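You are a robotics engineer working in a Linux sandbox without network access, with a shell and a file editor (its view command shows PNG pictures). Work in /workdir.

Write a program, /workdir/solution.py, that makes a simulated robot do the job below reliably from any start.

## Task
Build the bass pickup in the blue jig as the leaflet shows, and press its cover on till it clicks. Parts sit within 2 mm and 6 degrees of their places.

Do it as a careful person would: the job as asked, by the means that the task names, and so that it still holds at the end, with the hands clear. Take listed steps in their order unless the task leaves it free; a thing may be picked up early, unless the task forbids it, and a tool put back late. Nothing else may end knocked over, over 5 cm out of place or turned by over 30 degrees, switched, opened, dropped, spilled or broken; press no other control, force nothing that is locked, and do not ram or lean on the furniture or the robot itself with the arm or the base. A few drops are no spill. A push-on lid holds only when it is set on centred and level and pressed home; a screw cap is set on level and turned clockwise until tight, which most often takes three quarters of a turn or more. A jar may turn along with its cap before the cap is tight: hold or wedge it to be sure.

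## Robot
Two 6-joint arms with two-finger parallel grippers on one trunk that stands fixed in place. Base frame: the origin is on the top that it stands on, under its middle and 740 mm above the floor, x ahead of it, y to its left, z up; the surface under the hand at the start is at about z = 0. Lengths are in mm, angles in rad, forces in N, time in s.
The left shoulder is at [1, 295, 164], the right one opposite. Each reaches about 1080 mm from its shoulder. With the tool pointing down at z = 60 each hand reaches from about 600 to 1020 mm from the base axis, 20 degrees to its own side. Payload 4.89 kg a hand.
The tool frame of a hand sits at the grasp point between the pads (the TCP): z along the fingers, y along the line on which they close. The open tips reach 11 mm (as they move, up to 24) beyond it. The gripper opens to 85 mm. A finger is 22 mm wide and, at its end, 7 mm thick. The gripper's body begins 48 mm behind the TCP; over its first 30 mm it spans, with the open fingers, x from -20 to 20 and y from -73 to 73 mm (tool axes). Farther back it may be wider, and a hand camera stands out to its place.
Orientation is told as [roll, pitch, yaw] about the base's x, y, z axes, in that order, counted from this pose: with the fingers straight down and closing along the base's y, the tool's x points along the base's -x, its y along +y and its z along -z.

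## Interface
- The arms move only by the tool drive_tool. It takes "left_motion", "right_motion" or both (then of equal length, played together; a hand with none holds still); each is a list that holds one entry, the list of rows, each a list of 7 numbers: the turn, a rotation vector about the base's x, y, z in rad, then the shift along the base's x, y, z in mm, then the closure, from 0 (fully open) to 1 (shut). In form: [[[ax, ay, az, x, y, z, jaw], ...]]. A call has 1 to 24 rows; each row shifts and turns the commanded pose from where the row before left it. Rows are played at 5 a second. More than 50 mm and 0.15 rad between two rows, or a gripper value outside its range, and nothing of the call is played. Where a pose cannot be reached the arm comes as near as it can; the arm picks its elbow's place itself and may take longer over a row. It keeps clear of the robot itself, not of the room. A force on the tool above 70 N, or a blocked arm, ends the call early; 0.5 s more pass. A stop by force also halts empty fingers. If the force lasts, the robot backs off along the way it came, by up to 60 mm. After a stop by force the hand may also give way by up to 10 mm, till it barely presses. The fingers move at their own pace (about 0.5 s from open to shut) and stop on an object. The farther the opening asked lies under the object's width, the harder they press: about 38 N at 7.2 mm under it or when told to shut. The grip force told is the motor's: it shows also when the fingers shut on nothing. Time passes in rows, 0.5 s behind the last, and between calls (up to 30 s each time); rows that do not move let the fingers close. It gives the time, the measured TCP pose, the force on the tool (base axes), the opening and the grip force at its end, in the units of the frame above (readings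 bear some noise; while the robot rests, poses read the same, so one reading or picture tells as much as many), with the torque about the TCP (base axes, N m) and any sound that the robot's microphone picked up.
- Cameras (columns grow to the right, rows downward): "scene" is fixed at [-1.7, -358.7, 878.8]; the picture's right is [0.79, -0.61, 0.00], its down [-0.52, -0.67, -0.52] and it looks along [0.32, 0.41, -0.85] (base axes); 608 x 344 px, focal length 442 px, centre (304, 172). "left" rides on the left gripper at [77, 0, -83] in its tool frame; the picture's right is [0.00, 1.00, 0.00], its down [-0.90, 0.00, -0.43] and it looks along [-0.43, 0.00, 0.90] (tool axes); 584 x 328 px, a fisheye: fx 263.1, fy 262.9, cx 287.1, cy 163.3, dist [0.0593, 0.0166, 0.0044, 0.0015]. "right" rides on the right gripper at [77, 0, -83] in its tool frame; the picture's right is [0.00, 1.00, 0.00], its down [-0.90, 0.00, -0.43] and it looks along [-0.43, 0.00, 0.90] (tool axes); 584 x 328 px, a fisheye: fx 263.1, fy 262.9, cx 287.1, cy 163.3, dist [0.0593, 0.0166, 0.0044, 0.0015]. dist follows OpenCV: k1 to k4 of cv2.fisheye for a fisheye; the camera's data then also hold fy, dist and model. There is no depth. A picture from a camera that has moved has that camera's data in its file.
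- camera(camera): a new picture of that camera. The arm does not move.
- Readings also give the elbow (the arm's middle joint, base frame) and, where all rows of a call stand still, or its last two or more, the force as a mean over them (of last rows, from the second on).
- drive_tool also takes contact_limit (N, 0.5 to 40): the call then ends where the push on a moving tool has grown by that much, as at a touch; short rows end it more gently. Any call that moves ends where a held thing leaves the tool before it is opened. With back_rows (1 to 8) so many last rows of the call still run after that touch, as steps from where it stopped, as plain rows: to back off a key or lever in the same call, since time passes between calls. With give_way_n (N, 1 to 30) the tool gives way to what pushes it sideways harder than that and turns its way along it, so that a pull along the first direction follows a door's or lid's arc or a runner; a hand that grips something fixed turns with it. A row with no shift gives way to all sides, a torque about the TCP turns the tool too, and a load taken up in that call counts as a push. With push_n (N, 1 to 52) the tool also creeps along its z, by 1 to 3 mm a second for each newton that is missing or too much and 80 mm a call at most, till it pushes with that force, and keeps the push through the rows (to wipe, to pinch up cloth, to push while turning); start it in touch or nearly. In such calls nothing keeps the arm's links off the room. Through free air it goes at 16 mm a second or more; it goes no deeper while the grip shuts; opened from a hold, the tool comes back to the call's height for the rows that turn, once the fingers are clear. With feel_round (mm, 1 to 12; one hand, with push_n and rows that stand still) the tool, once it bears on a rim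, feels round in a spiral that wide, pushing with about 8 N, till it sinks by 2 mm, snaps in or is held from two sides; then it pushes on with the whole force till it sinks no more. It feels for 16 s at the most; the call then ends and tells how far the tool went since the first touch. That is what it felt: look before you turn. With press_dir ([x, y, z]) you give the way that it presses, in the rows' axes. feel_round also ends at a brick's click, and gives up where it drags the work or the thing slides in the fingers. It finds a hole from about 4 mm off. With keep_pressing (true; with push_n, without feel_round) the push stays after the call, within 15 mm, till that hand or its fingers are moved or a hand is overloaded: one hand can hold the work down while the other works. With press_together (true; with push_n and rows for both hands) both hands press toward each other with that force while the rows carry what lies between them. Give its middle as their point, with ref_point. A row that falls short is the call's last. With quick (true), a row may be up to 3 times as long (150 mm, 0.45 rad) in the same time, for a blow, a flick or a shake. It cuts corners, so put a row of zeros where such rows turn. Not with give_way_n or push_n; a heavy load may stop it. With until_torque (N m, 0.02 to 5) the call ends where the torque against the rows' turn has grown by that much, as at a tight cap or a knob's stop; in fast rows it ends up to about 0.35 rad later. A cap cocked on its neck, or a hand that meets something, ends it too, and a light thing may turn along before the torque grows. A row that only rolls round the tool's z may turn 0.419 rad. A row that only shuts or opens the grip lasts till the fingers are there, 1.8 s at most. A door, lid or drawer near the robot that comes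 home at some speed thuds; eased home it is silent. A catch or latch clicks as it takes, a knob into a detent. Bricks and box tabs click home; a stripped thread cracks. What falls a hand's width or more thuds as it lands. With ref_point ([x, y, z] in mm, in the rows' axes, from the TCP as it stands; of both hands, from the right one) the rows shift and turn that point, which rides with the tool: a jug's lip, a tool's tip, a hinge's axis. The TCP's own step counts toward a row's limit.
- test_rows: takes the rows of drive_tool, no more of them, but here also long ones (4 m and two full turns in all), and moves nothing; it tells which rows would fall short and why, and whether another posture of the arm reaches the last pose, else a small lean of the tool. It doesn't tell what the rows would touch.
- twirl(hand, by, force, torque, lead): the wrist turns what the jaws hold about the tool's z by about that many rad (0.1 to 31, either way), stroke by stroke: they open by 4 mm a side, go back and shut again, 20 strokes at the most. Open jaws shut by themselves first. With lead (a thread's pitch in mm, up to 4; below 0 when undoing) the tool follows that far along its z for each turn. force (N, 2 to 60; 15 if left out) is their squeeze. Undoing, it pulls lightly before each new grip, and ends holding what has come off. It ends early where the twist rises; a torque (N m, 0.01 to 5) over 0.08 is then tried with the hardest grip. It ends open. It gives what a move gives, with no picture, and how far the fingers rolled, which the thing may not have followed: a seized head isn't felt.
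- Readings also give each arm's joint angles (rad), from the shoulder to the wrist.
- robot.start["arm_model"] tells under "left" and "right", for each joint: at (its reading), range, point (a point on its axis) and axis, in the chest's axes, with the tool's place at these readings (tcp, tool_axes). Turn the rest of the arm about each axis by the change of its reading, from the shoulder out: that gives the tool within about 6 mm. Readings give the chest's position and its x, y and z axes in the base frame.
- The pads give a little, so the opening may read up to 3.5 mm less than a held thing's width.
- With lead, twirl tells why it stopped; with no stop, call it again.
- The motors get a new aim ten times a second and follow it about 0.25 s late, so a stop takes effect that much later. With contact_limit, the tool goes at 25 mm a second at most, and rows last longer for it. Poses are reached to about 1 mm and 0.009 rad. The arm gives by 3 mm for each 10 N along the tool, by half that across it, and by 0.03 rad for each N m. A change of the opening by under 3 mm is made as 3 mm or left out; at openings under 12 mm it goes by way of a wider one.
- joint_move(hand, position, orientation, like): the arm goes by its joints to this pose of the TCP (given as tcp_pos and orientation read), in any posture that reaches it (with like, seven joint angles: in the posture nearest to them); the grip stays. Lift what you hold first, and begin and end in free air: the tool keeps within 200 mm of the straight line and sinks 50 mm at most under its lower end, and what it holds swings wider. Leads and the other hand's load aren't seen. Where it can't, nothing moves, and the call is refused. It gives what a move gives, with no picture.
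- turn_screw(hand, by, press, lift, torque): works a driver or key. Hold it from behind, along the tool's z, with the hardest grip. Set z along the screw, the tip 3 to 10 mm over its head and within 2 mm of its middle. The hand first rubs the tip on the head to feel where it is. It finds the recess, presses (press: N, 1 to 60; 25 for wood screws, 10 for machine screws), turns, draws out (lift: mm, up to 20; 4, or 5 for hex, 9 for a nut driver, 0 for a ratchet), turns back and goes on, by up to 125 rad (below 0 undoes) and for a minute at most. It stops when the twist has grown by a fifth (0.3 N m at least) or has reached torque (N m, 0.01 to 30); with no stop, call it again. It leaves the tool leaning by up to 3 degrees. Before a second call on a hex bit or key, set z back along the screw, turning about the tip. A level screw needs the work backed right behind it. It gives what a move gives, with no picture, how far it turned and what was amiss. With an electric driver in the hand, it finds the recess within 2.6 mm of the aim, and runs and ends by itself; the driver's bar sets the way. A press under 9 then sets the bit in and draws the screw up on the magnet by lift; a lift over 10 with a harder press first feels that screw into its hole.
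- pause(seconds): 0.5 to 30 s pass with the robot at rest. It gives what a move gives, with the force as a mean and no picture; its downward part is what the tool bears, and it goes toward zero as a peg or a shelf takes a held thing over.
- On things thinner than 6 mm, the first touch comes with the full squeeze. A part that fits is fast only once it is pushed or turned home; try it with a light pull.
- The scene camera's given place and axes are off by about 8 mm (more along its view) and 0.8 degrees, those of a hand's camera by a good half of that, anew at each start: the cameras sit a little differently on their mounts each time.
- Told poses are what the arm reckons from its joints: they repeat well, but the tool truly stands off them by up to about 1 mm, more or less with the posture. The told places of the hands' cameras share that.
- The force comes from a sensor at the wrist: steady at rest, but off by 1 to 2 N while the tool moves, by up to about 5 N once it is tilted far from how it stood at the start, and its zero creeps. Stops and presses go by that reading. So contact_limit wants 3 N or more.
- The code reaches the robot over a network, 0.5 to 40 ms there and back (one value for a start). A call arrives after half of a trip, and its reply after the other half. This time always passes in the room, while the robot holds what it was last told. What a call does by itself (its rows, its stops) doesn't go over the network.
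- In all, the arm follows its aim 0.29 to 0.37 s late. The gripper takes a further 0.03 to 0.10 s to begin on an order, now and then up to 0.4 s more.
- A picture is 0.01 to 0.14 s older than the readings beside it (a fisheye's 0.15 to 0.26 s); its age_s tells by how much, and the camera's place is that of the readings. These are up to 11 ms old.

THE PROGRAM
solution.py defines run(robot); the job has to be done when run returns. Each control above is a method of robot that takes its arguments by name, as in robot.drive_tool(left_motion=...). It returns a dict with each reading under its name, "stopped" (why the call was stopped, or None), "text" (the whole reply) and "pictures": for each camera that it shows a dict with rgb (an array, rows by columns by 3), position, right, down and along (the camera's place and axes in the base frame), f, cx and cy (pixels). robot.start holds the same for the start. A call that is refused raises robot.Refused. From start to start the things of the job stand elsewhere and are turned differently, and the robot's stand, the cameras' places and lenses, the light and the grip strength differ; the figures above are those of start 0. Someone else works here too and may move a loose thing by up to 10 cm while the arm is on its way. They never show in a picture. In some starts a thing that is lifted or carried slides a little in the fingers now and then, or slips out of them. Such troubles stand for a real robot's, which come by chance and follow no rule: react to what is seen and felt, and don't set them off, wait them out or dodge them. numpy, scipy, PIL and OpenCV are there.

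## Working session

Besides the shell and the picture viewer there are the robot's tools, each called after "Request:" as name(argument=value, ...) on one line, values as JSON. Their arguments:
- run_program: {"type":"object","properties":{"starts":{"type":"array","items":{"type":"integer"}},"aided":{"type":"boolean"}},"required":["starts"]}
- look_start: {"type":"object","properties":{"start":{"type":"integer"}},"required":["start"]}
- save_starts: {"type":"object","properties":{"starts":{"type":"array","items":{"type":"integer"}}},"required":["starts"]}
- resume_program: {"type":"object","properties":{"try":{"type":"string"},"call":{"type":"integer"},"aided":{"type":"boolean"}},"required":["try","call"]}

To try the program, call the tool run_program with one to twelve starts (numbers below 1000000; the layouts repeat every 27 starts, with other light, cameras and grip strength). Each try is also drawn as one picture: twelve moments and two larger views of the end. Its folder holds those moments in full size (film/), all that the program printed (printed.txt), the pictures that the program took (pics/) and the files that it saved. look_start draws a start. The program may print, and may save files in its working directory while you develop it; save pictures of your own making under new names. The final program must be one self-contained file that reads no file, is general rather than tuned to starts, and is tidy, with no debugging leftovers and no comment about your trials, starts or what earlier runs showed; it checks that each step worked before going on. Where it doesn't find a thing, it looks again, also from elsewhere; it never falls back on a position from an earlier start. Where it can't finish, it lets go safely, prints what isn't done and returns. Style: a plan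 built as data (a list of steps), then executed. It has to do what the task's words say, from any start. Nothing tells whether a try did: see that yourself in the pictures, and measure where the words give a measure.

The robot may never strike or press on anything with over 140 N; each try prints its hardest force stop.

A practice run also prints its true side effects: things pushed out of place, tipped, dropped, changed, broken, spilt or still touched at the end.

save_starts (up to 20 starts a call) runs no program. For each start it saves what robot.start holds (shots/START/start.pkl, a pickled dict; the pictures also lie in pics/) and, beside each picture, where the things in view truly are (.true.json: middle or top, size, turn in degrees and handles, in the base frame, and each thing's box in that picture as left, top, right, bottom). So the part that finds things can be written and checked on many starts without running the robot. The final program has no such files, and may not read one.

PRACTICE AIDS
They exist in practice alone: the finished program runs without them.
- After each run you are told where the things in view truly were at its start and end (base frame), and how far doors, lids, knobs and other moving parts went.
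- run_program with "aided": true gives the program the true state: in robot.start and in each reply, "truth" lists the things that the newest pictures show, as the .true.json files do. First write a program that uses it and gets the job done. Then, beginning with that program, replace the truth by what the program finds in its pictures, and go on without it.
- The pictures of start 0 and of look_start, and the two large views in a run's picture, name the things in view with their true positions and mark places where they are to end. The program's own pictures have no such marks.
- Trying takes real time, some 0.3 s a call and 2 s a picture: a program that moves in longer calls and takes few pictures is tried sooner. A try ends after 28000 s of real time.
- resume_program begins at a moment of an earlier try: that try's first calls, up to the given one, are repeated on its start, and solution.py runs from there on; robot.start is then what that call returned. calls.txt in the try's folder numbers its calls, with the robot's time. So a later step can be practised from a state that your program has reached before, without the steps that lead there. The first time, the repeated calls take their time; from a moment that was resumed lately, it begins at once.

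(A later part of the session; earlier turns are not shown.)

```bash
cd /workdir; cat src/6_scout.py; ls runs/031_start201 runs/031_start201/*/ | head -50; cat runs/031_start201/calls.txt
```

```text
# ---------------------------------------------------------------- looking round

# Where to look, in the bench's frame: x, y, the camera's distance, the hand's yaw and pitch.
TOUR = [(-70, 205, 200, 0, 0.25), (60, 215, 230, 0, 0), (40, 220, 230, -1.57, 0.1),
        (40, -120, 210, -1.57, 0.25), (-110, -130, 200, -1.57, 0.25), (-150, -190, 200, 0, 0.25),
        (-210, -320, 220, 0, 0.5), (-130, -310, 200, 0, 0.25), (-120, -270, 210, 1.57, 0.25),
        (40, -250, 230, 1.57, 0.25), (125, -275, 220, 1.57, 0.25), (10, -280, 230, 0, 0.1), (70, -190, 220, 0, 0)]
SWEEP = [(-190, 40, 0), (-80, 60, 1.57), (50, 60, 0), (50, 180, 1.57), (-70, 190, 0), (-190, 170, 1.57),
         (-190, 310, 0), (-70, 310, 1.57), (60, 310, 0), (160, 280, -1.57), (60, 430, 1.57), (-70, 430, 0), (-190, 430, 1.57)]
ROUND_A_POINT = [(66, [(-30, 0, 0), (20, 35, 1.57), (20, -35, -1.57)]),
                 (170, [(90, 0, 0), (0, -90, -1.57), (-90, 0, 0), (0, 90, 1.57)])]
ROUND_THE_JIG = [(190, 0, 0), (190, -0.9, 0.5), (170, -1.9, 0.1), (190, -2.6, 0.4), (190, 0.9, 0.5), (170, 1.9, 0.1)]
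CLOSE_LOOKS = [(0, -0.1), (1.57, -0.1), (0.8, 0.3), (-1.57, -0.1), (3.14, -0.1), (-0.8, 0.3), (2.4, 0.3)]
STOCK = {COVER: 1, PLATE: 1, SPACER: 2, COIL: 2, MAGNET: 2, POLE: 10}
LEFT_TRAY = (PLATE, SPACER, MAGNET)
FAINT_POLE, CLEAR_POLE = 0.17, 0.27     # merits from which on a sighting may be a pole piece, and is one

# How far a thing may be from where it was, along and about its own axes.
ON_THE_BENCH = (2.0, 2.0, 0.5, 0.002, 0.002, 0.02)
IN_ITS_PLAY = np.array([0.6, 0.6, 1e-4, 1e-6, 1e-6, 0.007])


class Scout:
    """Takes the pictures and keeps track of where the jig and the parts are."""

    def __init__(self, robot):
        self.rig = Rig(robot)
        self.arm = self.rig.arms["right"]
        self.built = {}
        self.mishaps = []       # places at which a part could not be taken
        self.faint = []         # what may be pole pieces, with their merits

    def look(self):
        return self.rig.look(self.arm)

    def look_at(self, point, distance, yaw=None, pitch=0.25):
        """A list of one picture of a point, or of none if the hand cannot get there."""
        yaw = self.arm.aim[5] if yaw is None else yaw
        return [self.look()] if self.rig.face(self.arm, point, distance, yaw, pitch) else []

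    def screens(self, *but):
        """What may hide something from a camera."""
        return [thing for thing in (*self.rig.loose, *self.rig.body, self.rig.leaflet) if thing not in but]

    def stock(self, shape):
        """The things of a shape that are known to lie about."""
        return [thing for thing in self.rig.loose if thing.shape.kind is shape and thing not in self.built.values()]

    def missing(self, shape):
        return STOCK[shape] - sum(thing.shape.kind is shape for thing in self.rig.loose)

    def mishaps_at(self, thing):
        return sum(norm(thing.position - place) < 7 for place in self.mishaps)

    def add(self, thing):
        lift_to_ground(thing, self.rig.bench)
        self.rig.loose.append(thing)

    def find_bench(self):
        rig, pictures = self.rig, self.rig.robot.start["pictures"]
        views = [View(pictures["scene"])] + [View(pictures[name], arm) for name, arm in rig.arms.items()]
        place = find_trays(views)
        for name in ("left", "right"):
            rig.come_forward(rig.arms[name], place)
            rig.park(rig.arms[name])
        if place is None:
            views = [View(rig.robot.camera(camera="scene")["pictures"]["scene"])]
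            place = find_trays(views + [rig.look(arm) for arm in rig.arms.values()])
        if place is None:
            raise Trouble("the trays are nowhere to be seen")
        rig.set_bench(place)

    def find_jig(self):
        """The jig's frame, give or take half a turn, and the pictures in which it was found."""
        bench, views = self.rig.bench.frame, []
        chart = Chart(spot(bench, (-60, 0, 0))[:2], (260, 300), 3)
        screens = [self.rig.leaflet, *self.rig.body]
        for x, y in ((-20, 0), (-70, 120), (-70, -120), (-150, 0), (40, 120), (40, -120)):
            for view in self.look_at(spot(bench, (x, y, 0)), 300, 0.0):
                view.fingers += [copy.copy(self.arm.held)] if self.arm.held else []
                views.append(view)
                place = find_blue_jig(views, chart, screens)
                if place is not None:
                    return place, views
        raise Trouble("the jig is nowhere to be seen")

    def calibrate_camera(self):
        """Calibrate the camera of the arm in use on the jig. Tells the pictures taken for that."""
        arm, jig = self.arm, self.built["jig"]
        views = [view for distance, yaw, pitch in ROUND_THE_JIG
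                 for view in self.look_at(spot(jig.frame, (0, 0, 25)), distance, yaw, pitch)]
        target, others = Thing(JIG, levelled(jig.frame)), self.screens(jig)
        calibrate(arm, [view.blueness() for view in views], [target], others, (24, 20, 16, 12, 8, 6, 5, 5))
        calibrate(arm, views, [target], others, (4, 3, 2.5, 2, 1.5, 1.25))
        if agreement([target], views, others) < 0.7:
            raise Trouble(f"the {arm.name} camera could not be calibrated")
        shift(list(self.built.values()), target.frame)
        arm.calibrated = True
        return views

    def use(self, arm):
        self.arm = arm
        if not arm.calibrated:
            self.calibrate_camera()

    def tour(self):
        return [view for x, y, distance, yaw, pitch in TOUR
                for view in self.look_at(spot(self.rig.bench.frame, (x, y, TRAY_TOP)), distance, yaw, pitch)]

    def grounds(self, point):
        """What a pole piece at a point may lie on."""
        on_jig = gaps(np.array([point]), [self.built["jig"]], 60.0)[0] < 35
        return [self.rig.bench] + [thing for thing in self.built.values() if on_jig and thing.shape is not POLE]

    def close_looks(self, pole):
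        """Close pictures that show the place of a pole piece, each from another side."""
        eyes = []
        for yaw, pitch in CLOSE_LOOKS:
            for view in self.look_at(pole.position, 150, yaw_of(self.rig.bench.frame) + yaw, pitch):
                if view.sees(pole.position[None], self.screens(pole))[0] and all(norm(view.eye - eye) > 25 for eye in eyes):
                    eyes.append(view.eye)
                    yield view

    def inspect(self, pole, views=()):
        """Take two close looks at a pole piece, and two more if they leave a doubt. Tells its merit."""
        others, looks = self.screens(pole), self.close_looks(pole)
        pole.views = views_of(pole, [view for view in views if view.sees(pole.position[None], others)[0]], others, 2)
        for _ in range(2):
            pole.views += itertools.islice(looks, 2)
            found = find_poles(pole.views, self.grounds(pole.position), others, Chart(pole.position[:2], (12, 12), 1.5), 1)
            if not found:
                return 0.0
            merit, pole.frame = found[0][0], found[0][1].frame
            if abs(merit - (FAINT_POLE + CLEAR_POLE) / 2) > 0.09:
                break
        return merit

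    def is_new(self, pole, others):
        return all(norm(pole.position - other.position) > 9 for other in others)

    def count_poles(self, views, chart, grounds):
        """Add the pole pieces that the pictures clearly show, and note those that they show faintly."""
        for merit, pole in find_poles(views, grounds, self.screens(), chart, self.missing(POLE)):
            doubts = self.mishaps_at(pole)
            if not self.missing(POLE) or doubts >= 3 or not self.is_new(pole, [other for _, other in self.faint]):
                continue
            if doubts or merit < CLEAR_POLE or tilt_of(pole.frame) > 0.05 or len(views) < len(TOUR) / 2:
                merit = self.inspect(pole, views)
            if merit > CLEAR_POLE and self.is_new(pole, self.stock(POLE)):
                self.rig.loose.append(pole)
            elif merit > FAINT_POLE:
                self.faint.append((merit - 0.03 * doubts, pole))

    def accept_faint(self):
        """Take the best of the faint sightings for those pole pieces that were seen nowhere else."""
        for _, pole in sorted(self.faint, key=lambda item: -item[0]):
            if self.missing(POLE) and self.is_new(pole, self.stock(POLE)):
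                self.rig.loose.append(pole)
        self.faint = []

    def take_stock(self, shape, views, chart, on_jig=False):
        """Add the things of a shape that the pictures show and that are not known yet."""
        if shape is POLE:
            return self.count_poles(views, chart, self.grounds(self.built["jig"].position) if on_jig else [self.rig.bench])
        low = [TRAY_TOP, 0.0, BLOCK_TOP] if shape in (COIL, COVER) else [BLOCK_TOP, TRAY_TOP, 0.0]
        for feet in ([foot + np.array([0, -4, 4]) for foot in (34, 45, 23)] if on_jig else [low, [3, 0, 6, 20]]):
            if self.missing(shape):
                for thing in find_parts(shape, views, self.screens(), self.missing(shape), feet):
                    self.add(thing)

    def face_the_label(self, views):
        """Turn the jig's frame so that its lettered side is toward -y, as in the leaflet."""
        jig = self.built["jig"]
        for side in (None, *SIDES):
            if side:
                views = views + self.look_at(spot(jig.frame, (0, 50 * side, 10)), 180,
                                             yaw_of(jig.frame) - side * np.pi / 2, -0.3)
            front, back = (lettering(jig, side, views, self.screens(jig)) for side in SIDES)
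            if front is not None or back is not None:
                if (0.22 if front is None else front) < (0.22 if back is None else back):
                    jig.frame = jig.frame @ HALF_TURNS[1]
                return

    def survey(self):
        """Find the bench and the jig, calibrate the camera on them, and find the parts."""
        rig = self.rig
        self.find_bench()
        jig = self.built["jig"] = Thing(JIG, self.find_jig()[0])
        rig.loose.append(jig)
        of_jig, views = self.calibrate_camera(), self.tour()
        place = find_trays(of_jig + views)
        trays = Thing(TRAYS, rig.bench.frame if place is None else place)
        home_in(trays, views, (4, 4, 0, 0, 0, 0.015), [jig], tries=300)
        calibrate(self.arm, of_jig + views, [jig, trays], [], (3, 2.5, 2, 1.5, 1.25))
        rig.set_bench(trays.frame)
        rig.cloth = find_cloth(views, trays)
        self.face_the_label(of_jig + views)
        for shape in STOCK:
            self.take_stock(shape, views, Chart(spot(trays.frame, (-50, -220, 0))[:2], (240, 190), 2))
        self.accept_faint()

    def seek(self, shape, views, chart, on_jig=False):
        """Take stock when a flat part may have fallen, and so may lean or stand on its side."""
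        loose, count = self.rig.loose, len(self.rig.loose)
        for high in sorted({False, on_jig}):
            if self.missing(shape):
                self.take_stock(shape, views, chart, high)
        if shape is not POLE:
            doubtful = [thing for thing in loose[count:]
                        if agreement([thing], views_of(thing, views), self.screens(thing)) < 0.8][-1:]
            if doubtful or self.missing(shape):
                grounds, others = self.grounds(self.built["jig"].position), self.screens(*doubtful)
                found = [item for foot in (12.0, 38.0)[:1 + on_jig] for item in find_tumbled(shape, views, grounds, others, foot)]
                for _, thing in sorted(found, key=lambda item: -item[0])[:1]:
                    if not doubtful or tilt_of(thing.frame) > 0.06:
                        loose[:] = [other for other in loose if other not in doubtful]
                        self.add(thing)

    def rounds(self, point):
        """Ever more pictures, each lot with a chart of what it covers and whether that may lie on the
        jig: of a point, of the bench round it, of the jig, and of the two halves of the bench."""
        bench, jig = self.rig.bench.frame, self.built["jig"].position
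        for (x0, y0, _), rings in ((point, ROUND_A_POINT), (jig, ROUND_A_POINT[:1])):
            views, on_jig = [], len(self.grounds([x0, y0, 0])) > 1
            for reach, stops in rings:
                views += [view for x, y, yaw in stops for view in self.look_at([x0 + x, y0 + y, 8 + 22 * on_jig], 190, yaw)]
                yield views, Chart((x0, y0), (reach, reach), 2), on_jig
        for side in sorted(SIDES, key=lambda side: -side * (point[1] - bench[1, 3])):
            views = [view for x, y, yaw in SWEEP for view in self.look_at(spot(bench, (x, y * side, 0)), 230, yaw * side)]
            yield views, Chart(spot(bench, (-50, 240 * side, 0))[:2], (290, 300), 2), False

    def search(self, shape, point):
        """Look for the missing things of a shape, ever farther from a point."""
        for views, chart, on_jig in self.rounds(point):
            self.seek(shape, views, chart, on_jig)
            if not self.missing(shape):
                break
        self.accept_faint()

    def relocate(self, thing, point):
        """Forget where a thing was, and search for it from a point."""
        self.rig.loose.remove(thing)
        self.search(thing.shape.kind, point)

    def review(self, shape):
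        """When no thing of a shape can be taken: make sure of the pole pieces in the way, which may
        have been knocked elsewhere, and search for those things that are missing."""
        for pole in self.stock(POLE):
            if gaps(pole.position[None], self.stock(shape))[0] < 25 and self.inspect(pole) < FAINT_POLE:
                self.rig.loose.remove(pole)
        if self.missing(shape):
            self.search(shape, spot(self.rig.bench.frame, (0, 205 if shape in LEFT_TRAY else -205, 0)))

    def confirm(self, thing):
        """Whether a thing still lies where it did, as far as a new picture tells; its frame is fitted to that."""
        others, before, view = self.screens(thing), thing.frame, self.look()
        if thing.shape is POLE:
            grounds = self.grounds(thing.position)
            blind = [each.without(grounds, others) for each in (view, *thing.views)]
            if view.sees(thing.position[None])[0] and pin_down_pole(before, blind[:1], grounds, others)[0] < 0.12:
                return False
            thing.frame = pin_down_pole(before, blind, grounds, others)[1]
            return True
        home_in(thing, [view], (1.2, 1.2, 0.2, 0, 0, 0.02), others, tries=200)
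        fit([thing], [view], (2, 2, 0.3, 0.004, 0.004, 0.03), others, expected=before)
        return agreement([thing], [view], others) > 0.45

    def refit(self, view, play):
        """Fit the jig and what is built in it to a picture: all as one, then the parts within a
        share of their play. Tells whether the jig still stands there."""
        jig, *parts = self.built.values()
        others, before = self.screens(), jig.frame
        fit([jig, *parts], [view], ON_THE_BENCH, others, expected=levelled(before))
        if agreement([jig, *parts], [view], others) < 0.4:
            shift([jig, *parts], before)
            return False
        if parts and play:
            fit(parts, [view], play * IN_ITS_PLAY, others)
        return True

    def follow_jig(self):
        """Find the jig again after it has been moved."""
        built, (place, views) = list(self.built.values()), self.find_jig()
        shift(built, place @ HALF_TURNS[int(place[:3, 0] @ built[0].frame[:3, 0] < 0)])
        fit(built, views, ON_THE_BENCH, self.screens(self.arm.held), (4, 3, 2, 1.5))
runs/031_start201:
calls.txt
film
film.png
log.txt
pics
printed.txt
solution.py
vlog.pkl

runs/031_start201/film/:
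00_0s.png
01_0s.png
02_0s.png
03_6s.png
04_6s.png
05_6s.png
06_6s.png
07_6s.png
08_6s.png
09_6s.png
10_6s.png
11_6s.png

runs/031_start201/pics/:
000_left.json
000_left.png
000_right.json
000_right.png
000_scene.json
000_scene.png
1 3.1 s drive_tool
2 4.8 s drive_tool
3 5.9 s drive_tool
```

```bash
cd /workdir; cat src/1_shapes.py; cat src/4_finding.py
```

```text
"""Build the bass pickup in its blue jig, in the order of the leaflet, and click its cover on.

Parts are found by fitting their drawings to the edges in the hand cameras' pictures. PLAN, at the
end of this file, lists the steps; each is carried out and checked before the next one begins.

Lengths are in mm and angles in rad. A frame is a 4 x 4 matrix; a pose is the six numbers x, y, z,
roll, pitch, yaw. A part's frame lies in the middle of its underside, x along it and z up. A hand's
frame lies at the TCP with z up the fingers, y along their closing line and the camera toward -x.
"""
import contextlib
import copy
import functools
import itertools
import re
from collections import namedtuple
from dataclasses import dataclass

import cv2
import numpy as np
from numpy.linalg import inv, norm
from scipy import ndimage
from scipy.spatial.transform import Rotation


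class Trouble(Exception):
    """Something did not work out; the step that met it may look again and retry."""


class Stuck(Exception):
    """The job cannot go on."""


# ---------------------------------------------------------------- frames

def frame(x=0.0, y=0.0, z=0.0, roll=0.0, pitch=0.0, yaw=0.0):
    result = np.eye(4)
    result[:3, :3] = Rotation.from_euler("xyz", [roll, pitch, yaw]).as_matrix()
    result[:3, 3] = x, y, z
    return result


def wrap(angle, period=2 * np.pi):
    return (angle + period / 2) % period - period / 2


def pose_of(matrix, near_yaw=0.0):
    roll, pitch, yaw = Rotation.from_matrix(matrix[:3, :3]).as_euler("xyz")
    return np.r_[matrix[:3, 3], roll, pitch, near_yaw + wrap(yaw - near_yaw)]


def yaw_of(matrix):
    return np.arctan2(matrix[1, 0], matrix[0, 0])


def tilt_of(matrix):
    return np.arccos(np.clip(matrix[2, 2], -1, 1))


def levelled(matrix, z=0.0):
    return frame(*matrix[:2, 3], z, yaw=yaw_of(matrix))


def apply(matrix, points):
    """Points (n, 3) carried by one frame or by a stack of frames."""
    return np.asarray(points, float) @ np.swapaxes(matrix[..., :3, :3], -1, -2) + matrix[..., None, :3, 3]


def spot(matrix, point):
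    return apply(matrix, [point])[0]


def nudge(step):
    """The frame (or stack of frames) of a shift and a rotation vector."""
    step = np.asarray(step, float)
    result = np.zeros(step.shape[:-1] + (4, 4))
    result[..., :3, :3] = Rotation.from_rotvec(step[..., 3:]).as_matrix()
    result[..., :3, 3] = step[..., :3]
    result[..., 3, 3] = 1
    return result


def step_between(first, second):
    """The shift and rotation vector that lead from one frame to another, in the first one's axes."""
    change = inv(first) @ second
    return np.r_[change[:3, 3], Rotation.from_matrix(change[:3, :3]).as_rotvec()]


def unit(vectors):
    return vectors / (norm(vectors, axis=-1, keepdims=True) + 1e-12)


def raised(pose, by):
    return pose + [0, 0, by, 0, 0, 0]


# ---------------------------------------------------------------- drawings of the things

TRAY_TOP, RACK_TOP, BLOCK_TOP = 8.0, 12.5, 14.5
PLATE_SEAT, PLATE_THICK, SPACER_THICK, MAGNET_THICK, COIL_THICK, COVER_HIGH = 28.4, 1.8, 6.5, 6.1, 12.7, 22.0
PIN_X, PIN_TOP, PIN_RADIUS, ROW_Y, POLE_PITCH = 51.0, 20.5, 1.3, 12.5, 18.0
POLE_RADIUS, POLE_LONG, POLE_BEVEL = 4.75, 19.0, 0.7
POLE_XS = POLE_PITCH * np.arange(-2, 3)
SIDES = (-1, 1)
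RACK_HOLES = np.array([(x, -205 + 32 * k) for x in (-105, -65) for k in range(-2, 3)], float)


def box(x, y, z):
    """A box from its three spans, each a pair of ends or half a width."""
    return np.array([(-span, span) if np.isscalar(span) else sorted(span) for span in (x, y, z)], float).T


def samples(points, directions):
    """Rows of a point, the edge's direction there and a weight: the samples of one edge err alike,
    so that many count for little more than a few."""
    return np.c_[points, directions, np.full(len(points), 1 / (0.25 + 0.12 * len(points)))]


def line(start, end, spacing=2.5, trim=1.5):
    start, end = np.array(start, float), np.array(end, float)
    length = norm(end - start)
    along = (end - start) / length
    steps = np.linspace(trim, length - trim, max(2, round(length / spacing)))
    return samples(start + steps[:, None] * along, np.tile(along, (len(steps), 1)))


def rim(solid, z, spacing=2.5, trim=1.5):
    (x0, y0, _), (x1, y1, _) = solid
    corners = [(x0, y0, z), (x1, y0, z), (x1, y1, z), (x0, y1, z)]
    return np.vstack([line(corners[k - 1], corners[k], spacing, trim) for k in range(4)])


def ring(x, y, z, radius, count, arc=(0, 2 * np.pi)):
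    turn = arc[0] + (np.arange(count) + 0.5) * (arc[1] - arc[0]) / count
    outward = np.c_[np.cos(turn), np.sin(turn), np.zeros(count)]
    return samples((x, y, z) + radius * outward, np.cross((0, 0, 1), outward))


@dataclass(eq=False)
class Shape:
    name: str
    boxes: list             # what it fills, to tell what it hides and what would touch it
    edges: list = ()        # samples of the edges that show in a picture
    face: list = ()         # lines on its top that show its own colour
    holes: list = ()        # the mouths of its holes for pole pieces
    round: bool = False     # a cylinder about z, whose edges are drawn as seen from +x and above
    kind: object = None     # the usual drawing of the same part

    def __post_init__(self):
        self.boxes, self.kind = np.array(self.boxes), self.kind or self
        self.edges = np.vstack(self.edges) if len(self.edges) else np.zeros((0, 7))
        self.face = np.vstack(self.face)[:, :3] if len(self.face) else np.zeros((0, 3))
        self.low, self.high = self.boxes[:, 0].min(0), self.boxes[:, 1].max(0)


def draw_jig():
    base, pad, top = box(85.1, 50.1, (0, 20)), box(49.9, 18.7, (20, 26.7)), 32.5
    boxes, edges = [base, pad], [rim(base, 20, 3.5, 3), rim(base, 0, 5, 3), rim(pad, pad[1, 2], 4)]
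    for end in SIDES:
        boxes.append(box((63.3 * end, 67.7 * end), 34.6, (20, top)))
        edges += [line((63.3 * end, -30.1, z), (63.3 * end, 30.1, z)) for z in (20.5, top)]
        edges.append(line((67.7 * end, -34.6, top), (67.7 * end, 34.6, top), 4))
        for side in SIDES:
            boxes.append(box((40.6 * end, 63.3 * end), (30.1 * side, 34.6 * side), (20, top)))
            edges += [line((40.6 * end, y * side, z), (63.3 * end, y * side, z), 3)
                      for y in (30.1, 34.6) for z in (20.2, top)]
    return Shape("jig", boxes, edges, [rim(box(77, 43, 0), 20, 12)])


def draw_plate():
    sheet = box(62, 29, (0, PLATE_THICK))
    pins = [box(PIN_RADIUS, PIN_RADIUS, (0, PIN_TOP)) + (PIN_X * end, ROW_Y * side, 0) for end in SIDES for side in SIDES]
    return Shape("baseplate", [sheet] + pins, [rim(sheet, PLATE_THICK, 2, 3)],
                 [rim(box(42, y, 0), PLATE_THICK, 8) for y in (8, 22)])


def draw_spacer():
    top = SPACER_THICK
    whole, slot = box(57, 12, (0, top)), box(44.6, 6.5, (0, top))
    boxes = [box(57, (6.5 * side, 12 * side), (0, top)) for side in SIDES]
    boxes += [box((44.6 * end, 57 * end), 12, (0, top)) for end in SIDES]
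    edges = [rim(whole, top), rim(whole, 0, 4), rim(slot, top), rim(slot, 0, 4)]
    edges += [ring(PIN_X * end, 0, top, 1.7, 10) for end in SIDES]
    return Shape("spacer", boxes, edges, [rim(box(47, 9.2, 0), top, 5)])


def draw_magnet():
    top = MAGNET_THICK
    return Shape("magnet", [box(44, 6, (0, top))], [rim(box(44, 5.8, 0), top, 1.7)], [rim(box(40, 2, 0), top, 5)])


def draw_coil():
    top = COIL_THICK
    whole = box(57, 12, (0, top))
    edges = [rim(whole, top)] + [ring(x, 0, top, 4.8, 16) for x in POLE_XS]
    edges += [ring(PIN_X * end, 0, top, 1.55, 8) for end in SIDES]
    return Shape("coil", [whole], edges, [rim(box(46, 8.5, 0), top, 5)], [(x, 0, top) for x in POLE_XS])


def draw_cover():
    whole = box(61.2, 28.3, (0, COVER_HIGH))
    edges = [rim(whole, COVER_HIGH), rim(whole, 0, 4)]
    edges += [ring(x, ROW_Y * side, COVER_HIGH, 5.45, 12) for x in POLE_XS for side in SIDES]
    return Shape("cover", [whole], edges, [rim(box(50, y, 0), COVER_HIGH, 8) for y in (2, 23)])


def draw_tumbled(shape):
    """A flat part with the edges that show when it leans or stands on its side."""
    edges, (x, y, top) = [shape.edges], shape.high
    if shape in (MAGNET, COIL):
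        edges.append(shape.edges * [1, 1, -1, 1, 1, 1, 1] + [0, 0, top, 0, 0, 0, 0])
    if shape in (MAGNET, SPACER, COVER):
        edges += [line((x * end, y * side, 0), (x * end, y * side, top), 1.5, 1) for end in SIDES for side in SIDES]
    return Shape(shape.name, shape.boxes, edges, [shape.face], kind=shape)


def draw_pole(outline_only=False):
    """Unlike the other parts, a pole piece has its frame in its very middle."""
    half, radius, bevel = POLE_LONG / 2, POLE_RADIUS, POLE_BEVEL
    top = (8, (np.pi - 1.1, np.pi + 1.1)) if outline_only else (20,)
    edges = [ring(0, 0, half - bevel / 2, radius - bevel / 2, *top),
             ring(0, 0, bevel / 2 - half, radius - bevel / 2, 8, (-1.3, 1.3))]
    edges += [line((0, radius * side, -half), (0, radius * side, half), 2.2, 2) for side in SIDES]
    return Shape("pole piece", [box(radius, radius, half)], edges, [ring(0, 0, half, 2, 6)], round=True)


def draw_trays():
    """Both trays, in the bench's frame: midway between them, x away from the robot."""
    trays = [box(135, (120 * side, 290 * side), (-1, TRAY_TOP)) for side in SIDES]
    rack = box((-122, -48), (-284, -126), (0, RACK_TOP))
    edges = [rim(tray, z, 6, 4) for tray in trays for z in (0, TRAY_TOP)]
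    edges += [rim(rack, z, 6, 4) for z in (TRAY_TOP, RACK_TOP)]
    edges += [ring(x, y, RACK_TOP, 5.0, 12) for x, y in RACK_HOLES]
    return Shape("trays", trays + [rack], edges, holes=[(x, y, RACK_TOP) for x, y in RACK_HOLES])


JIG, PLATE, SPACER, MAGNET = draw_jig(), draw_plate(), draw_spacer(), draw_magnet()
COIL, COVER, POLE, TRAYS = draw_coil(), draw_cover(), draw_pole(), draw_trays()
POLE_OUTLINE = draw_pole(outline_only=True)
TUMBLED = {shape: draw_tumbled(shape) for shape in (PLATE, SPACER, MAGNET, COIL, COVER)}

# What stands round the trays, in the bench's frame: the wall, its shelf on brackets, the cabinet, the leaflet.
BRACKETS = [box((x, 385), (y - 10, y + 10), (z, 545)) for y in (-419, 243) for x, z in ((280, 480), (340, 410))]
FURNITURE = Shape("furniture", [box((385, 500), 1200, (0, 1200)), box((140, 500), 1200, (545, 640)), *BRACKETS,
                                box((-600, 115), (-1200, -690), (0, 290))])
LEAFLET = Shape("leaflet", [box((0, 200), 214, (0, 320))])
LEAFLET_FRAME = frame(x=137, pitch=0.5)
BENCH_TOP = Shape("bench", [box(2000, 2000, (-50, 0))])
TRUNK = Shape("trunk", [box((-100, 70), 50, (0, 135))])
ARM_FOOT = Shape("arm's foot", [box(x, y, (0, 90)) for x, y in ((76, 30), (58, 58), (30, 76))])


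@dataclass(eq=False)
class Thing:
    shape: Shape
    frame: np.ndarray
    views: list = ()        # close pictures of it where it is now

    @property
    def position(self):
        return self.frame[:3, 3]


def width_of(shape):
    return shape.high[1] - shape.low[1]


def tip_reach(opening):
    """How far the finger tips stand beyond the TCP."""
    return np.interp(opening, [17, 25, 34, 51, 68, 85], [24.4, 24.2, 23.4, 20.9, 16.8, 11.0])


def finger_boxes(opening):
    half, tip = opening / 2, -tip_reach(opening)
    sections = [(11, (half, half + 7.2), (tip, tip + 38)),
                (8, (half + 7, half + 12.7), (tip + 4.5, tip + 38)),
                (8, (half + 7, half + 16), (tip + 24, tip + 38)),
                (20, (max(half - 10, 6), half + 24), (tip + 38, tip + 52)),
                (20, (6, half + 36), (tip + 52, 48)),
                (20, (0, half + 36), (48, 60))]
    return [box(x, np.array(y) * side, z) for x, y, z in sections for side in SIDES]


@functools.cache
def swept_tips(width, opening, spacing=4):
    """Points on the ends of the fingers, both at an opening and shut to a width."""
    points = skin(finger_boxes(width)[:4] + finger_boxes(opening)[:4], spacing)
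    return points[points[:, 2] < 0]


@functools.cache
def hand_skin(opening):
    """Points on a hand, its camera and its wrist."""
    fingers = finger_boxes(opening)
    body = [box(20, 64 + opening / 9, (48, 90)), box(40, 42, (78, 150)), box((-104, -40), 24, (70, 120))]
    return np.vstack([skin(fingers[:2], 4), skin(fingers[2:6], 7), skin(fingers[6:] + body, 14),
                      skin([box(42, 42, (150, 280))], 30)])


def skin(boxes, spacing):
    """Points spread over the faces of boxes."""
    points = []
    for low, high in boxes:
        ticks = [np.linspace(a, b, int(np.ceil((b - a) / spacing)) + 1) for a, b in zip(low, high)]
        grid = np.stack(np.meshgrid(*ticks), -1).reshape(-1, 3)
        points.append(grid[((grid == low) | (grid == high)).any(1)])
    return np.vstack(points)


def face_outlines(boxes):
    """A loop of points round each face of boxes."""
    corners = [(0, 0), (0, 1), (1, 1), (1, 0)]
    square = np.vstack([np.linspace(corners[k - 1], corners[k], 12) for k in range(4)])
    cube = np.array([np.insert(square, axis, end, 1) for axis in range(3) for end in (0, 1)])
    return np.vstack([low + cube * (high - low) for low, high in boxes])


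def gaps(points, things, limit=30.0):
    """For each point the distance to the nearest thing, below zero inside one, `limit` at most."""
    result = np.full(len(points), limit)
    for thing in things:
        local = apply(inv(thing.frame), points)
        near = np.flatnonzero(((local > thing.shape.low - limit) & (local < thing.shape.high + limit)).all(1))
        for start in range(0, len(near), 3000):
            some, boxes = near[start:start + 3000], thing.shape.boxes
            boxes = boxes[((boxes[:, 0] < local[some].max(0) + limit) & (boxes[:, 1] > local[some].min(0) - limit)).all(1)]
            out = np.maximum(boxes[:, 0] - local[some, None], local[some, None] - boxes[:, 1])
            distance = norm(np.maximum(out, 0), axis=2) + np.minimum(out.max(2), 0)
            result[some] = np.minimum(result[some], distance.min(1, initial=limit))
    return result


def hidden(points, eye, things):
    """Which points lie behind one of the things, seen from the eye."""
    result = np.zeros(len(points), bool)
    for thing in things:
        back = inv(thing.frame)
        start = apply(back, points)[:, None]
        way = spot(back, eye) - start
        way[abs(way) < 1e-9] = 1e-9
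        first = (thing.shape.boxes[:, 0] + 0.2 - start) / way
        second = (thing.shape.boxes[:, 1] - 0.2 - start) / way
        enter, leave = np.minimum(first, second).max(2), np.maximum(first, second).min(2)
        result |= ((enter < leave) & (leave > 0) & (enter < 1)).any(1)
    return result


# ---------------------------------------------------------------- finding things in pictures

# How far a thing may be from a guess, along and about its own axes.
LYING_LEVEL = (2.5, 2.5, 0.3, 0.003, 0.003, 0.04)
LYING_ASKEW = (3, 3, 3, 0.12, 0.08, 0.05)
LYING_TUMBLED = (3, 3, 3, 0.2, 0.12, 0.05)


def views_of(thing, views, others=(), most=4):
    """The pictures that show a thing best."""
< truncated lines 357-371 >
...ing, view, others) for view in views):
        if colour is not None:
            red, green, blue = np.log(colour + 10)
            grey = abs(red - blue) < 0.2
            if {PLATE: green - blue > 0.5 and red - green < 0.48 * (green - blue),
                    SPACER: grey and colour[1] > 120, COVER: colour[1] < 100}.get(thing.shape.kind, grey):
                return True
    return False


def has_room(thing, others):
    """Whether a thing neither hangs in the air nor sticks in the bench or in anything large."""
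    others = [other for other in others if other.shape is not POLE]
    points = apply(thing.frame, skin(thing.shape.boxes, 6))
    core = np.vstack([low + (high - low) * np.linspace((0.1, 0.5, 0.5), (0.9, 0.5, 0.5), 9) for low, high in thing.shape.boxes])
    low, gap = points[:, 2].min(), gaps(points, others).min()
    return min(low, gap) > -3 and min(low - BLOCK_TOP, gap) < 4 and (gaps(apply(thing.frame, core), others) < 0).mean() < 0.25


def lift_to_ground(thing, trays):
    """Raise a thing that seems to be sunk a little into the bench or a tray."""
    points = apply(thing.frame, skin(thing.shape.boxes, 6))
    feet = points[points[:, 2] < points[:, 2].min() + 1]
    sunk = ground([trays], feet) - feet[:, 2]
    thing.frame = frame(z=sunk[sunk < 3].max(initial=0)) @ thing.frame


def pin_down(thing, views, others):
    """Fit a thing to pictures as lying level, or askew where they clearly show it so."""
    home_in(thing, views, LYING_LEVEL, others, tries=250)
    fit([thing], views, LYING_LEVEL, others)
    level = agreement([thing], views, others)
    if level < 0.85:
        askew = Thing(thing.shape, thing.frame)
        home_in(askew, views, LYING_ASKEW, others, rounds=5)
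        fit([askew], views, LYING_ASKEW, others)
        if agreement([askew], views, others) > level + 0.12:
            thing.frame = askew.frame


def find_parts(shape, views, others, count, feet):
    """Up to so many more things of a shape that lie more or less level in the pictures, at one of
    several heights; the first of these is the likeliest."""
    guesses = [(merit, Thing(shape, place), view) for view in views
               for merit, place in match_outline(shape, view, Chart(view.middle()[:2], (190, 190), 1.5), feet[0])]
    found, tried = [], []
    for _, thing, view in sorted(guesses, key=lambda guess: -guess[0]):
        known = [*others, *found]
        if len(found) == count or len(tried) > count + 8:
            break
        taken = tried + [other.position for other in known if other.shape.kind is shape or feet[0] < JIG.high[2] / 2]
        if any(norm(thing.position[:2] - place[:2]) < 8 for place in taken) or not has_its_colour(thing, [view], known):
            continue
        tried.append(thing.position)
        near = views_of(thing, views, known)
        way = (view.eye - thing.position) / (view.eye[2] - thing.position[2] - shape.face[0, 2])
        frames = np.array([frame(*way * (foot - feet[0])) @ thing.frame for foot in feet])
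        thing.frame = frames[support(thing, frames, near, known, 2.0).argmax()]
        pin_down(thing, near, known)
        if (tilt_of(thing.frame) < 0.45 and has_room(thing, known)
                and agreement([thing], near, known) > 0.6 and has_its_colour(thing, near, known)):
            found.append(thing)
    return found


def find_tumbled(shape, views, grounds, things, foot):
    """The likeliest places, with their merits, of a flat part that leans or stands on its side at
    about a height. Only those edges count that nothing known accounts for."""
    views = [view.without(grounds, things) for view in views]
    guesses = [(merit, place, view.eye) for view in views
               for merit, place in match_outline(shape, view, Chart(view.middle()[:2], (190, 190), 1.5), foot)]
    middle = frame(z=shape.face[0, 2] / 2)
    steps = nudge(np.random.default_rng(0).normal(size=(500, 6)) * [4, 3, 0, 0, 0, 0.04])
    found, tried = [], []
    for _, place, eye in sorted(guesses, key=lambda guess: -guess[0]):
        if len(tried) == 5 or any(norm(place[:3, 3] - other) < 8 for other in tried):
            continue
        tried.append(place[:3, 3])
        places = place @ middle @ steps
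        places[:, :3, 3] += np.linspace(-12, 24, len(steps))[:, None] * (eye - place[:3, 3]) / (eye[2] - foot)
        near, starts = views_of(Thing(shape, place), views), []
        for roll, pitch in itertools.product(np.arange(-3, 5) * np.pi / 8, (0, -0.25, 0.25)):
            frames = places @ frame(roll=roll, pitch=pitch) @ inv(middle)
            merits = support(Thing(TUMBLED[shape], frames[len(frames) // 2]), frames, near, [], 2.0, most=60)
            starts.append((merits.max(), Thing(TUMBLED[shape], frames[merits.argmax()])))
        for _, thing in sorted(starts, key=lambda start: -start[0])[:4]:
            home_in(thing, near, LYING_TUMBLED, things, rounds=6)
            fit([thing], near, LYING_TUMBLED, things)
            if has_room(thing, things):
                found.append((agreement([thing], near, things), thing))
    return [(merit, thing) for merit, thing in found if merit > 0.5]


def in_rack_hole(trays, points, radius):
    return (norm(apply(inv(trays.frame), points)[:, None, :2] - RACK_HOLES, axis=2) < radius).any(1)


def ground(grounds, points):
    """The height of what lies under points: the bench or one of the grounds. The first of these is
    the trays, whose rack has holes."""
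    height = np.zeros(len(points))
    for thing in grounds:
        local, boxes = apply(inv(thing.frame), points)[:, None, :2], thing.shape.boxes
        over = ((local > boxes[:, 0, :2]) & (local < boxes[:, 1, :2])).all(2)
        height = np.maximum(height, (over * (boxes[:, 1, 2] + thing.position[2])).max(1))
    return np.where(in_rack_hole(grounds[0], points, POLE_RADIUS + 1) & (height < RACK_TOP + 1), TRAY_TOP, height)


def resting(grounds, things, places, attitudes):
    """The frames of pole pieces at level places and in attitudes (tilt and its bearing), let down
    to the ground. Those that would stick in something or topple over are left out."""
    turns = Rotation.from_euler("yz", attitudes).as_matrix()
    frames = np.tile(np.eye(4), (len(places), len(turns), 1, 1))
    frames[..., :3, :3], frames[..., :2, 3] = turns, places[:, None]
    frames = frames.reshape(-1, 4, 4)
    half, radius = POLE_LONG / 2, POLE_RADIUS
    upright, flat = frames[:, 2, 2] > 0.9999, frames[:, 2, 2] < 0.01
    foot = np.c_[radius * ~upright, np.zeros(len(frames)), -half * ~flat]
    foot = frames[:, :3, 3] + np.einsum("nij,nj->ni", frames[:, :3, :3], foot)
    frames[:, 2, 3] = ground(grounds, foot) - foot[:, 2]
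    outline = np.vstack([ring(0, 0, z, radius, 6, (-0.52, 5.76))[:, :3] for z in (-half, 0, half)]
                        + [[(radius, 0, z) for z in np.linspace(-half, half, 9)], [(0, 0, -half)]])
    points = apply(frames, outline)
    gap = gaps(points.reshape(-1, 3), [grounds[0], *things], 3.0).reshape(points.shape[:2])
    gap = np.minimum(gap, points[..., 2])
    across = ((points - frames[:, None, :3, 3])[..., :2] * (foot - frames[:, :3, 3])[:, None, :2]).sum(2) <= 0
    propped = upright | flat | ((gap < 1) & across & (points[..., 2] > points[..., 2].min(1)[:, None] + 3)).any(1)
    racked = in_rack_hole(grounds[0], apply(frames, [(0, 0, -half)])[:, 0], 2.5) & (frames[:, 2, 2] > 0.9)
    return frames[((gap.min(1) > -1) & propped) | racked]


def pole_merit(frames, views, things, blur):
    """How well pole pieces at many frames would lie on the pictures' edges, from -1 to 1. Their top
    rim, lower rim and flanks count, and for those that lie, the streaks of the mirrored room."""
    half = POLE_LONG / 2
    streaks = [line((x, y, -half), (x, y, half), 6, 3) for x, y, *_ in ring(0, 0, 0, POLE_RADIUS, 8, (-1.2, 1.2))]
    edges = np.vstack([POLE.edges] + streaks)
    rims, flanks = edges[:, 5] == 0, (edges[:, 5] != 0) & (edges[:, 0] == 0)
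    kinds = np.array([rims & (edges[:, 2] > 0), rims & (edges[:, 2] < 0), flanks, ~rims & ~flanks])
    upright, lying = np.array([(0.55, 0.13, 0.32, 0), (0.28, 0.22, 0.28, 0.22)]) @ (kinds / kinds.sum(1, keepdims=True))
    shares = lying + (upright - lying) * frames[:, 2, 2:3] ** 2
    total, weights = np.zeros(len(frames)), np.zeros(len(frames))
    for view in views:
        away = norm(frames[:, :3, 3] - view.eye, axis=1)
        weight = (150 / away) ** 2 * (away < 340) * view.sees(frames[:, :3, 3], things)
        for batch in np.array_split(np.flatnonzero(weight), np.count_nonzero(weight) // 3000 + 1):
            if len(batch):
                _, pixels, normals = trace(view, facing(POLE, frames[batch], view.eye), edges)
                total[batch] += weight[batch] * (edge_support(view, pixels, normals, blur) * shares[batch]).sum(1)
        weights += weight
    return total / (weights + 0.25)


def busy_places(views, grounds, things, chart):
    """For each place of a chart, how much the pictures show edges that run more than one way."""
    points = chart.points(0)
    points[..., 2] = np.maximum(ground(grounds, points.reshape(-1, 3)).reshape(points.shape[:2]) + 4, 11)
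    total, weights = 0, 0.15
    for view in views:
        edges = view.edge_map(0)
        busy = cv2.GaussianBlur(norm(edges, axis=2), (0, 0), 5) - norm(view.edge_map(5), axis=2)
        away = norm(points - view.eye, axis=2)
        weight = (150 / away) ** 2 * (away < 340) * view.sees(points.reshape(-1, 3), things).reshape(away.shape)
        total, weights = total + weight * np.sqrt(view.sample(view.project(points), busy).clip(0)), weights + weight
    return total / weights


def attitude_of(place):
    return tilt_of(place), np.arctan2(place[1, 2], place[0, 2])


def pin_down_pole(place, views, grounds, things):
    """The best frame for a pole piece near a guess, and its merit."""
    for size in (1, 0.35):
        tilt, bearing = attitude_of(place)
        steps = size * np.linspace(-1, 1, 5)
        tilts = [tilt] if tilt < 0.05 or tilt > 1.55 else np.clip(tilt + 0.16 * steps, 0.2, 1.35)
        attitudes = list(itertools.product(tilts, [0] if tilt < 0.05 else bearing + 0.2 * steps))
        places = Chart(place[:2, 3], (1.5 * size, 1.5 * size), 0.5 * size).points(0)[..., :2].reshape(-1, 2)
        frames = np.vstack([[place], resting(grounds, things, places, attitudes)])
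        merits = pole_merit(frames, views, things, 0.8)
        place = frames[merits.argmax()]
    return merits.max(), place


def looks_like_steel(place, views, things):
    """Whether the pictures show some grey where a pole piece would be, as they do not on wood."""
    points = np.vstack([ring(0, 0, z, POLE_RADIUS, 7, (-1, 1))[:, :3] for z in np.linspace(-8, 8, 7)] + [POLE.face])
    shares = []
    for view in views:
        if view.sees(place[None, :3, 3], things)[0]:
            pixels = view.project(apply(facing(POLE, place, view.eye), points))
            red, _, blue = np.log(view.sample(pixels[None])[0] + 10).T
            shares.append((abs(red - blue) < 0.25).mean())
    return sum(shares) > 0.06 * len(shares)


def find_poles(views, grounds, things, chart, count):
    """Up to so many pole pieces within a chart, however they stand, lean or lie, with their merits."""
    views = [view.without(grounds, things) for view in views]
    busy = ndimage.grey_closing(busy_places(views, grounds, things, chart), int(18 / chart.cell))
    places = chart.points(0)[busy >= max(0.35, np.sort(busy.ravel())[-min(1500, busy.size)])][:, :2]
    attitudes = [(tilt, turn * np.pi * k / number) for k in range(18) for tilt, turn, number in (
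        (0, 0, 1), (0.33, 2, 8), (0.6, 2, 12), (0.87, 2, 16), (1.14, 2, 16), (np.pi / 2, 1, 12)) if k < number]
    if not len(places):
        return []
    frames = np.vstack([resting(grounds, things, some, attitudes) for some in np.array_split(places, len(places) // 100 + 1)])
    merits = pole_merit(frames, views, things, 1.2)
    found = []
    while len(frames) and merits.max() > 0.11 and len(found) < count + 6:
        near = norm(frames[:, :3, 3] - frames[merits.argmax(), :3, 3], axis=1) < 9.5
        kinds = np.digitize(frames[:, 2, 2], [0.01, 0.9999])
        fits = [pin_down_pole(frames[np.where(near & (kinds == kind), merits, -1).argmax()], views, grounds, things)
                for kind in set(kinds[near])]
        merit, place = max(fits, key=lambda item: item[0] - 0.04 * (0.01 < item[1][2, 2] < 0.9999))
        if looks_like_steel(place, views, things):
            found.append((merit, Thing(POLE, place)))
        rest = ~near & (norm(frames[:, :3, 3] - place[:3, 3], axis=1) > 9.5)
        frames, merits = frames[rest], merits[rest]
    return sorted(found, key=lambda item: -item[0])


def find_cloth(views, bench):
    """The room that the red cloth may take: round where the pictures show it, all that none shows empty."""
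    cell = 12.0
    chart, heights = Chart(bench.position[:2], (360, 660), cell), np.arange(cell / 2, 170, cell)
    points = np.stack([chart.points(z) for z in heights], 2)
    red, clear = np.zeros(points.shape[:3]), np.zeros(points.shape[:3], bool)
    for view in views:
        labels, _ = ndimage.label(view.cloth)
        patches, mask = view.cloth & (np.bincount(labels.ravel()) > 150)[labels], np.zeros(labels.shape, np.float32)
        if patches.any():
            cv2.fillConvexPoly(mask, cv2.convexHull(np.argwhere(patches)[:, ::-1].astype(np.int32)), 1)
        seen = view.shows(points.reshape(-1, 3)).reshape(red.shape)
        hit = view.sample(view.project(points).reshape(len(chart.xs), -1, 2), mask).reshape(red.shape) > 0.5
        red, clear = red + (seen & hit), clear | (seen & ~hit)
    labels, count = ndimage.label(np.logical_and.accumulate((red >= 2) & ~clear, 2))
    if not count:
        return []
    core = labels == np.bincount(labels.ravel())[1:].argmax() + 1
    footprint = ndimage.binary_dilation(core[..., 0], iterations=10, mask=~clear[..., 0])
    body = np.logical_and.accumulate(~clear & footprint[..., None], 2)
    boxes = [box(chart.xs[i] + np.array([-cell, cell]) / 2, chart.ys[np.flatnonzero(body[i, :, k])[[0, -1]]],
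                 (0, heights[k] + cell))
             for i in range(len(chart.xs)) for k in range(0, len(heights), 2) if body[i, :, k].any()]
    return [Thing(Shape("cloth", boxes), np.eye(4))]


def lettering(jig, side, views, others):
    """How much white lettering one long side of the jig shows; None if no picture shows that side."""
    points = apply(jig.frame, skin([box(50, (50.3 * side,) * 2, (6, 14))], 0.7))
    def frontal(view):
        toward = view.eye - points.mean(0)
        return side * toward @ jig.frame[:3, 1] / norm(toward) ** 2 * view.shows(points[::9], others).mean() ** 3
    view = max(views, key=frontal)
    if frontal(view) < 1 / 900:
        return None
    red = view.sample(view.project(points[view.shows(points, others)])[None])[0, :, 0]
    return np.log((np.percentile(red, 90) + 10) / (np.percentile(red, 20) + 10))
```

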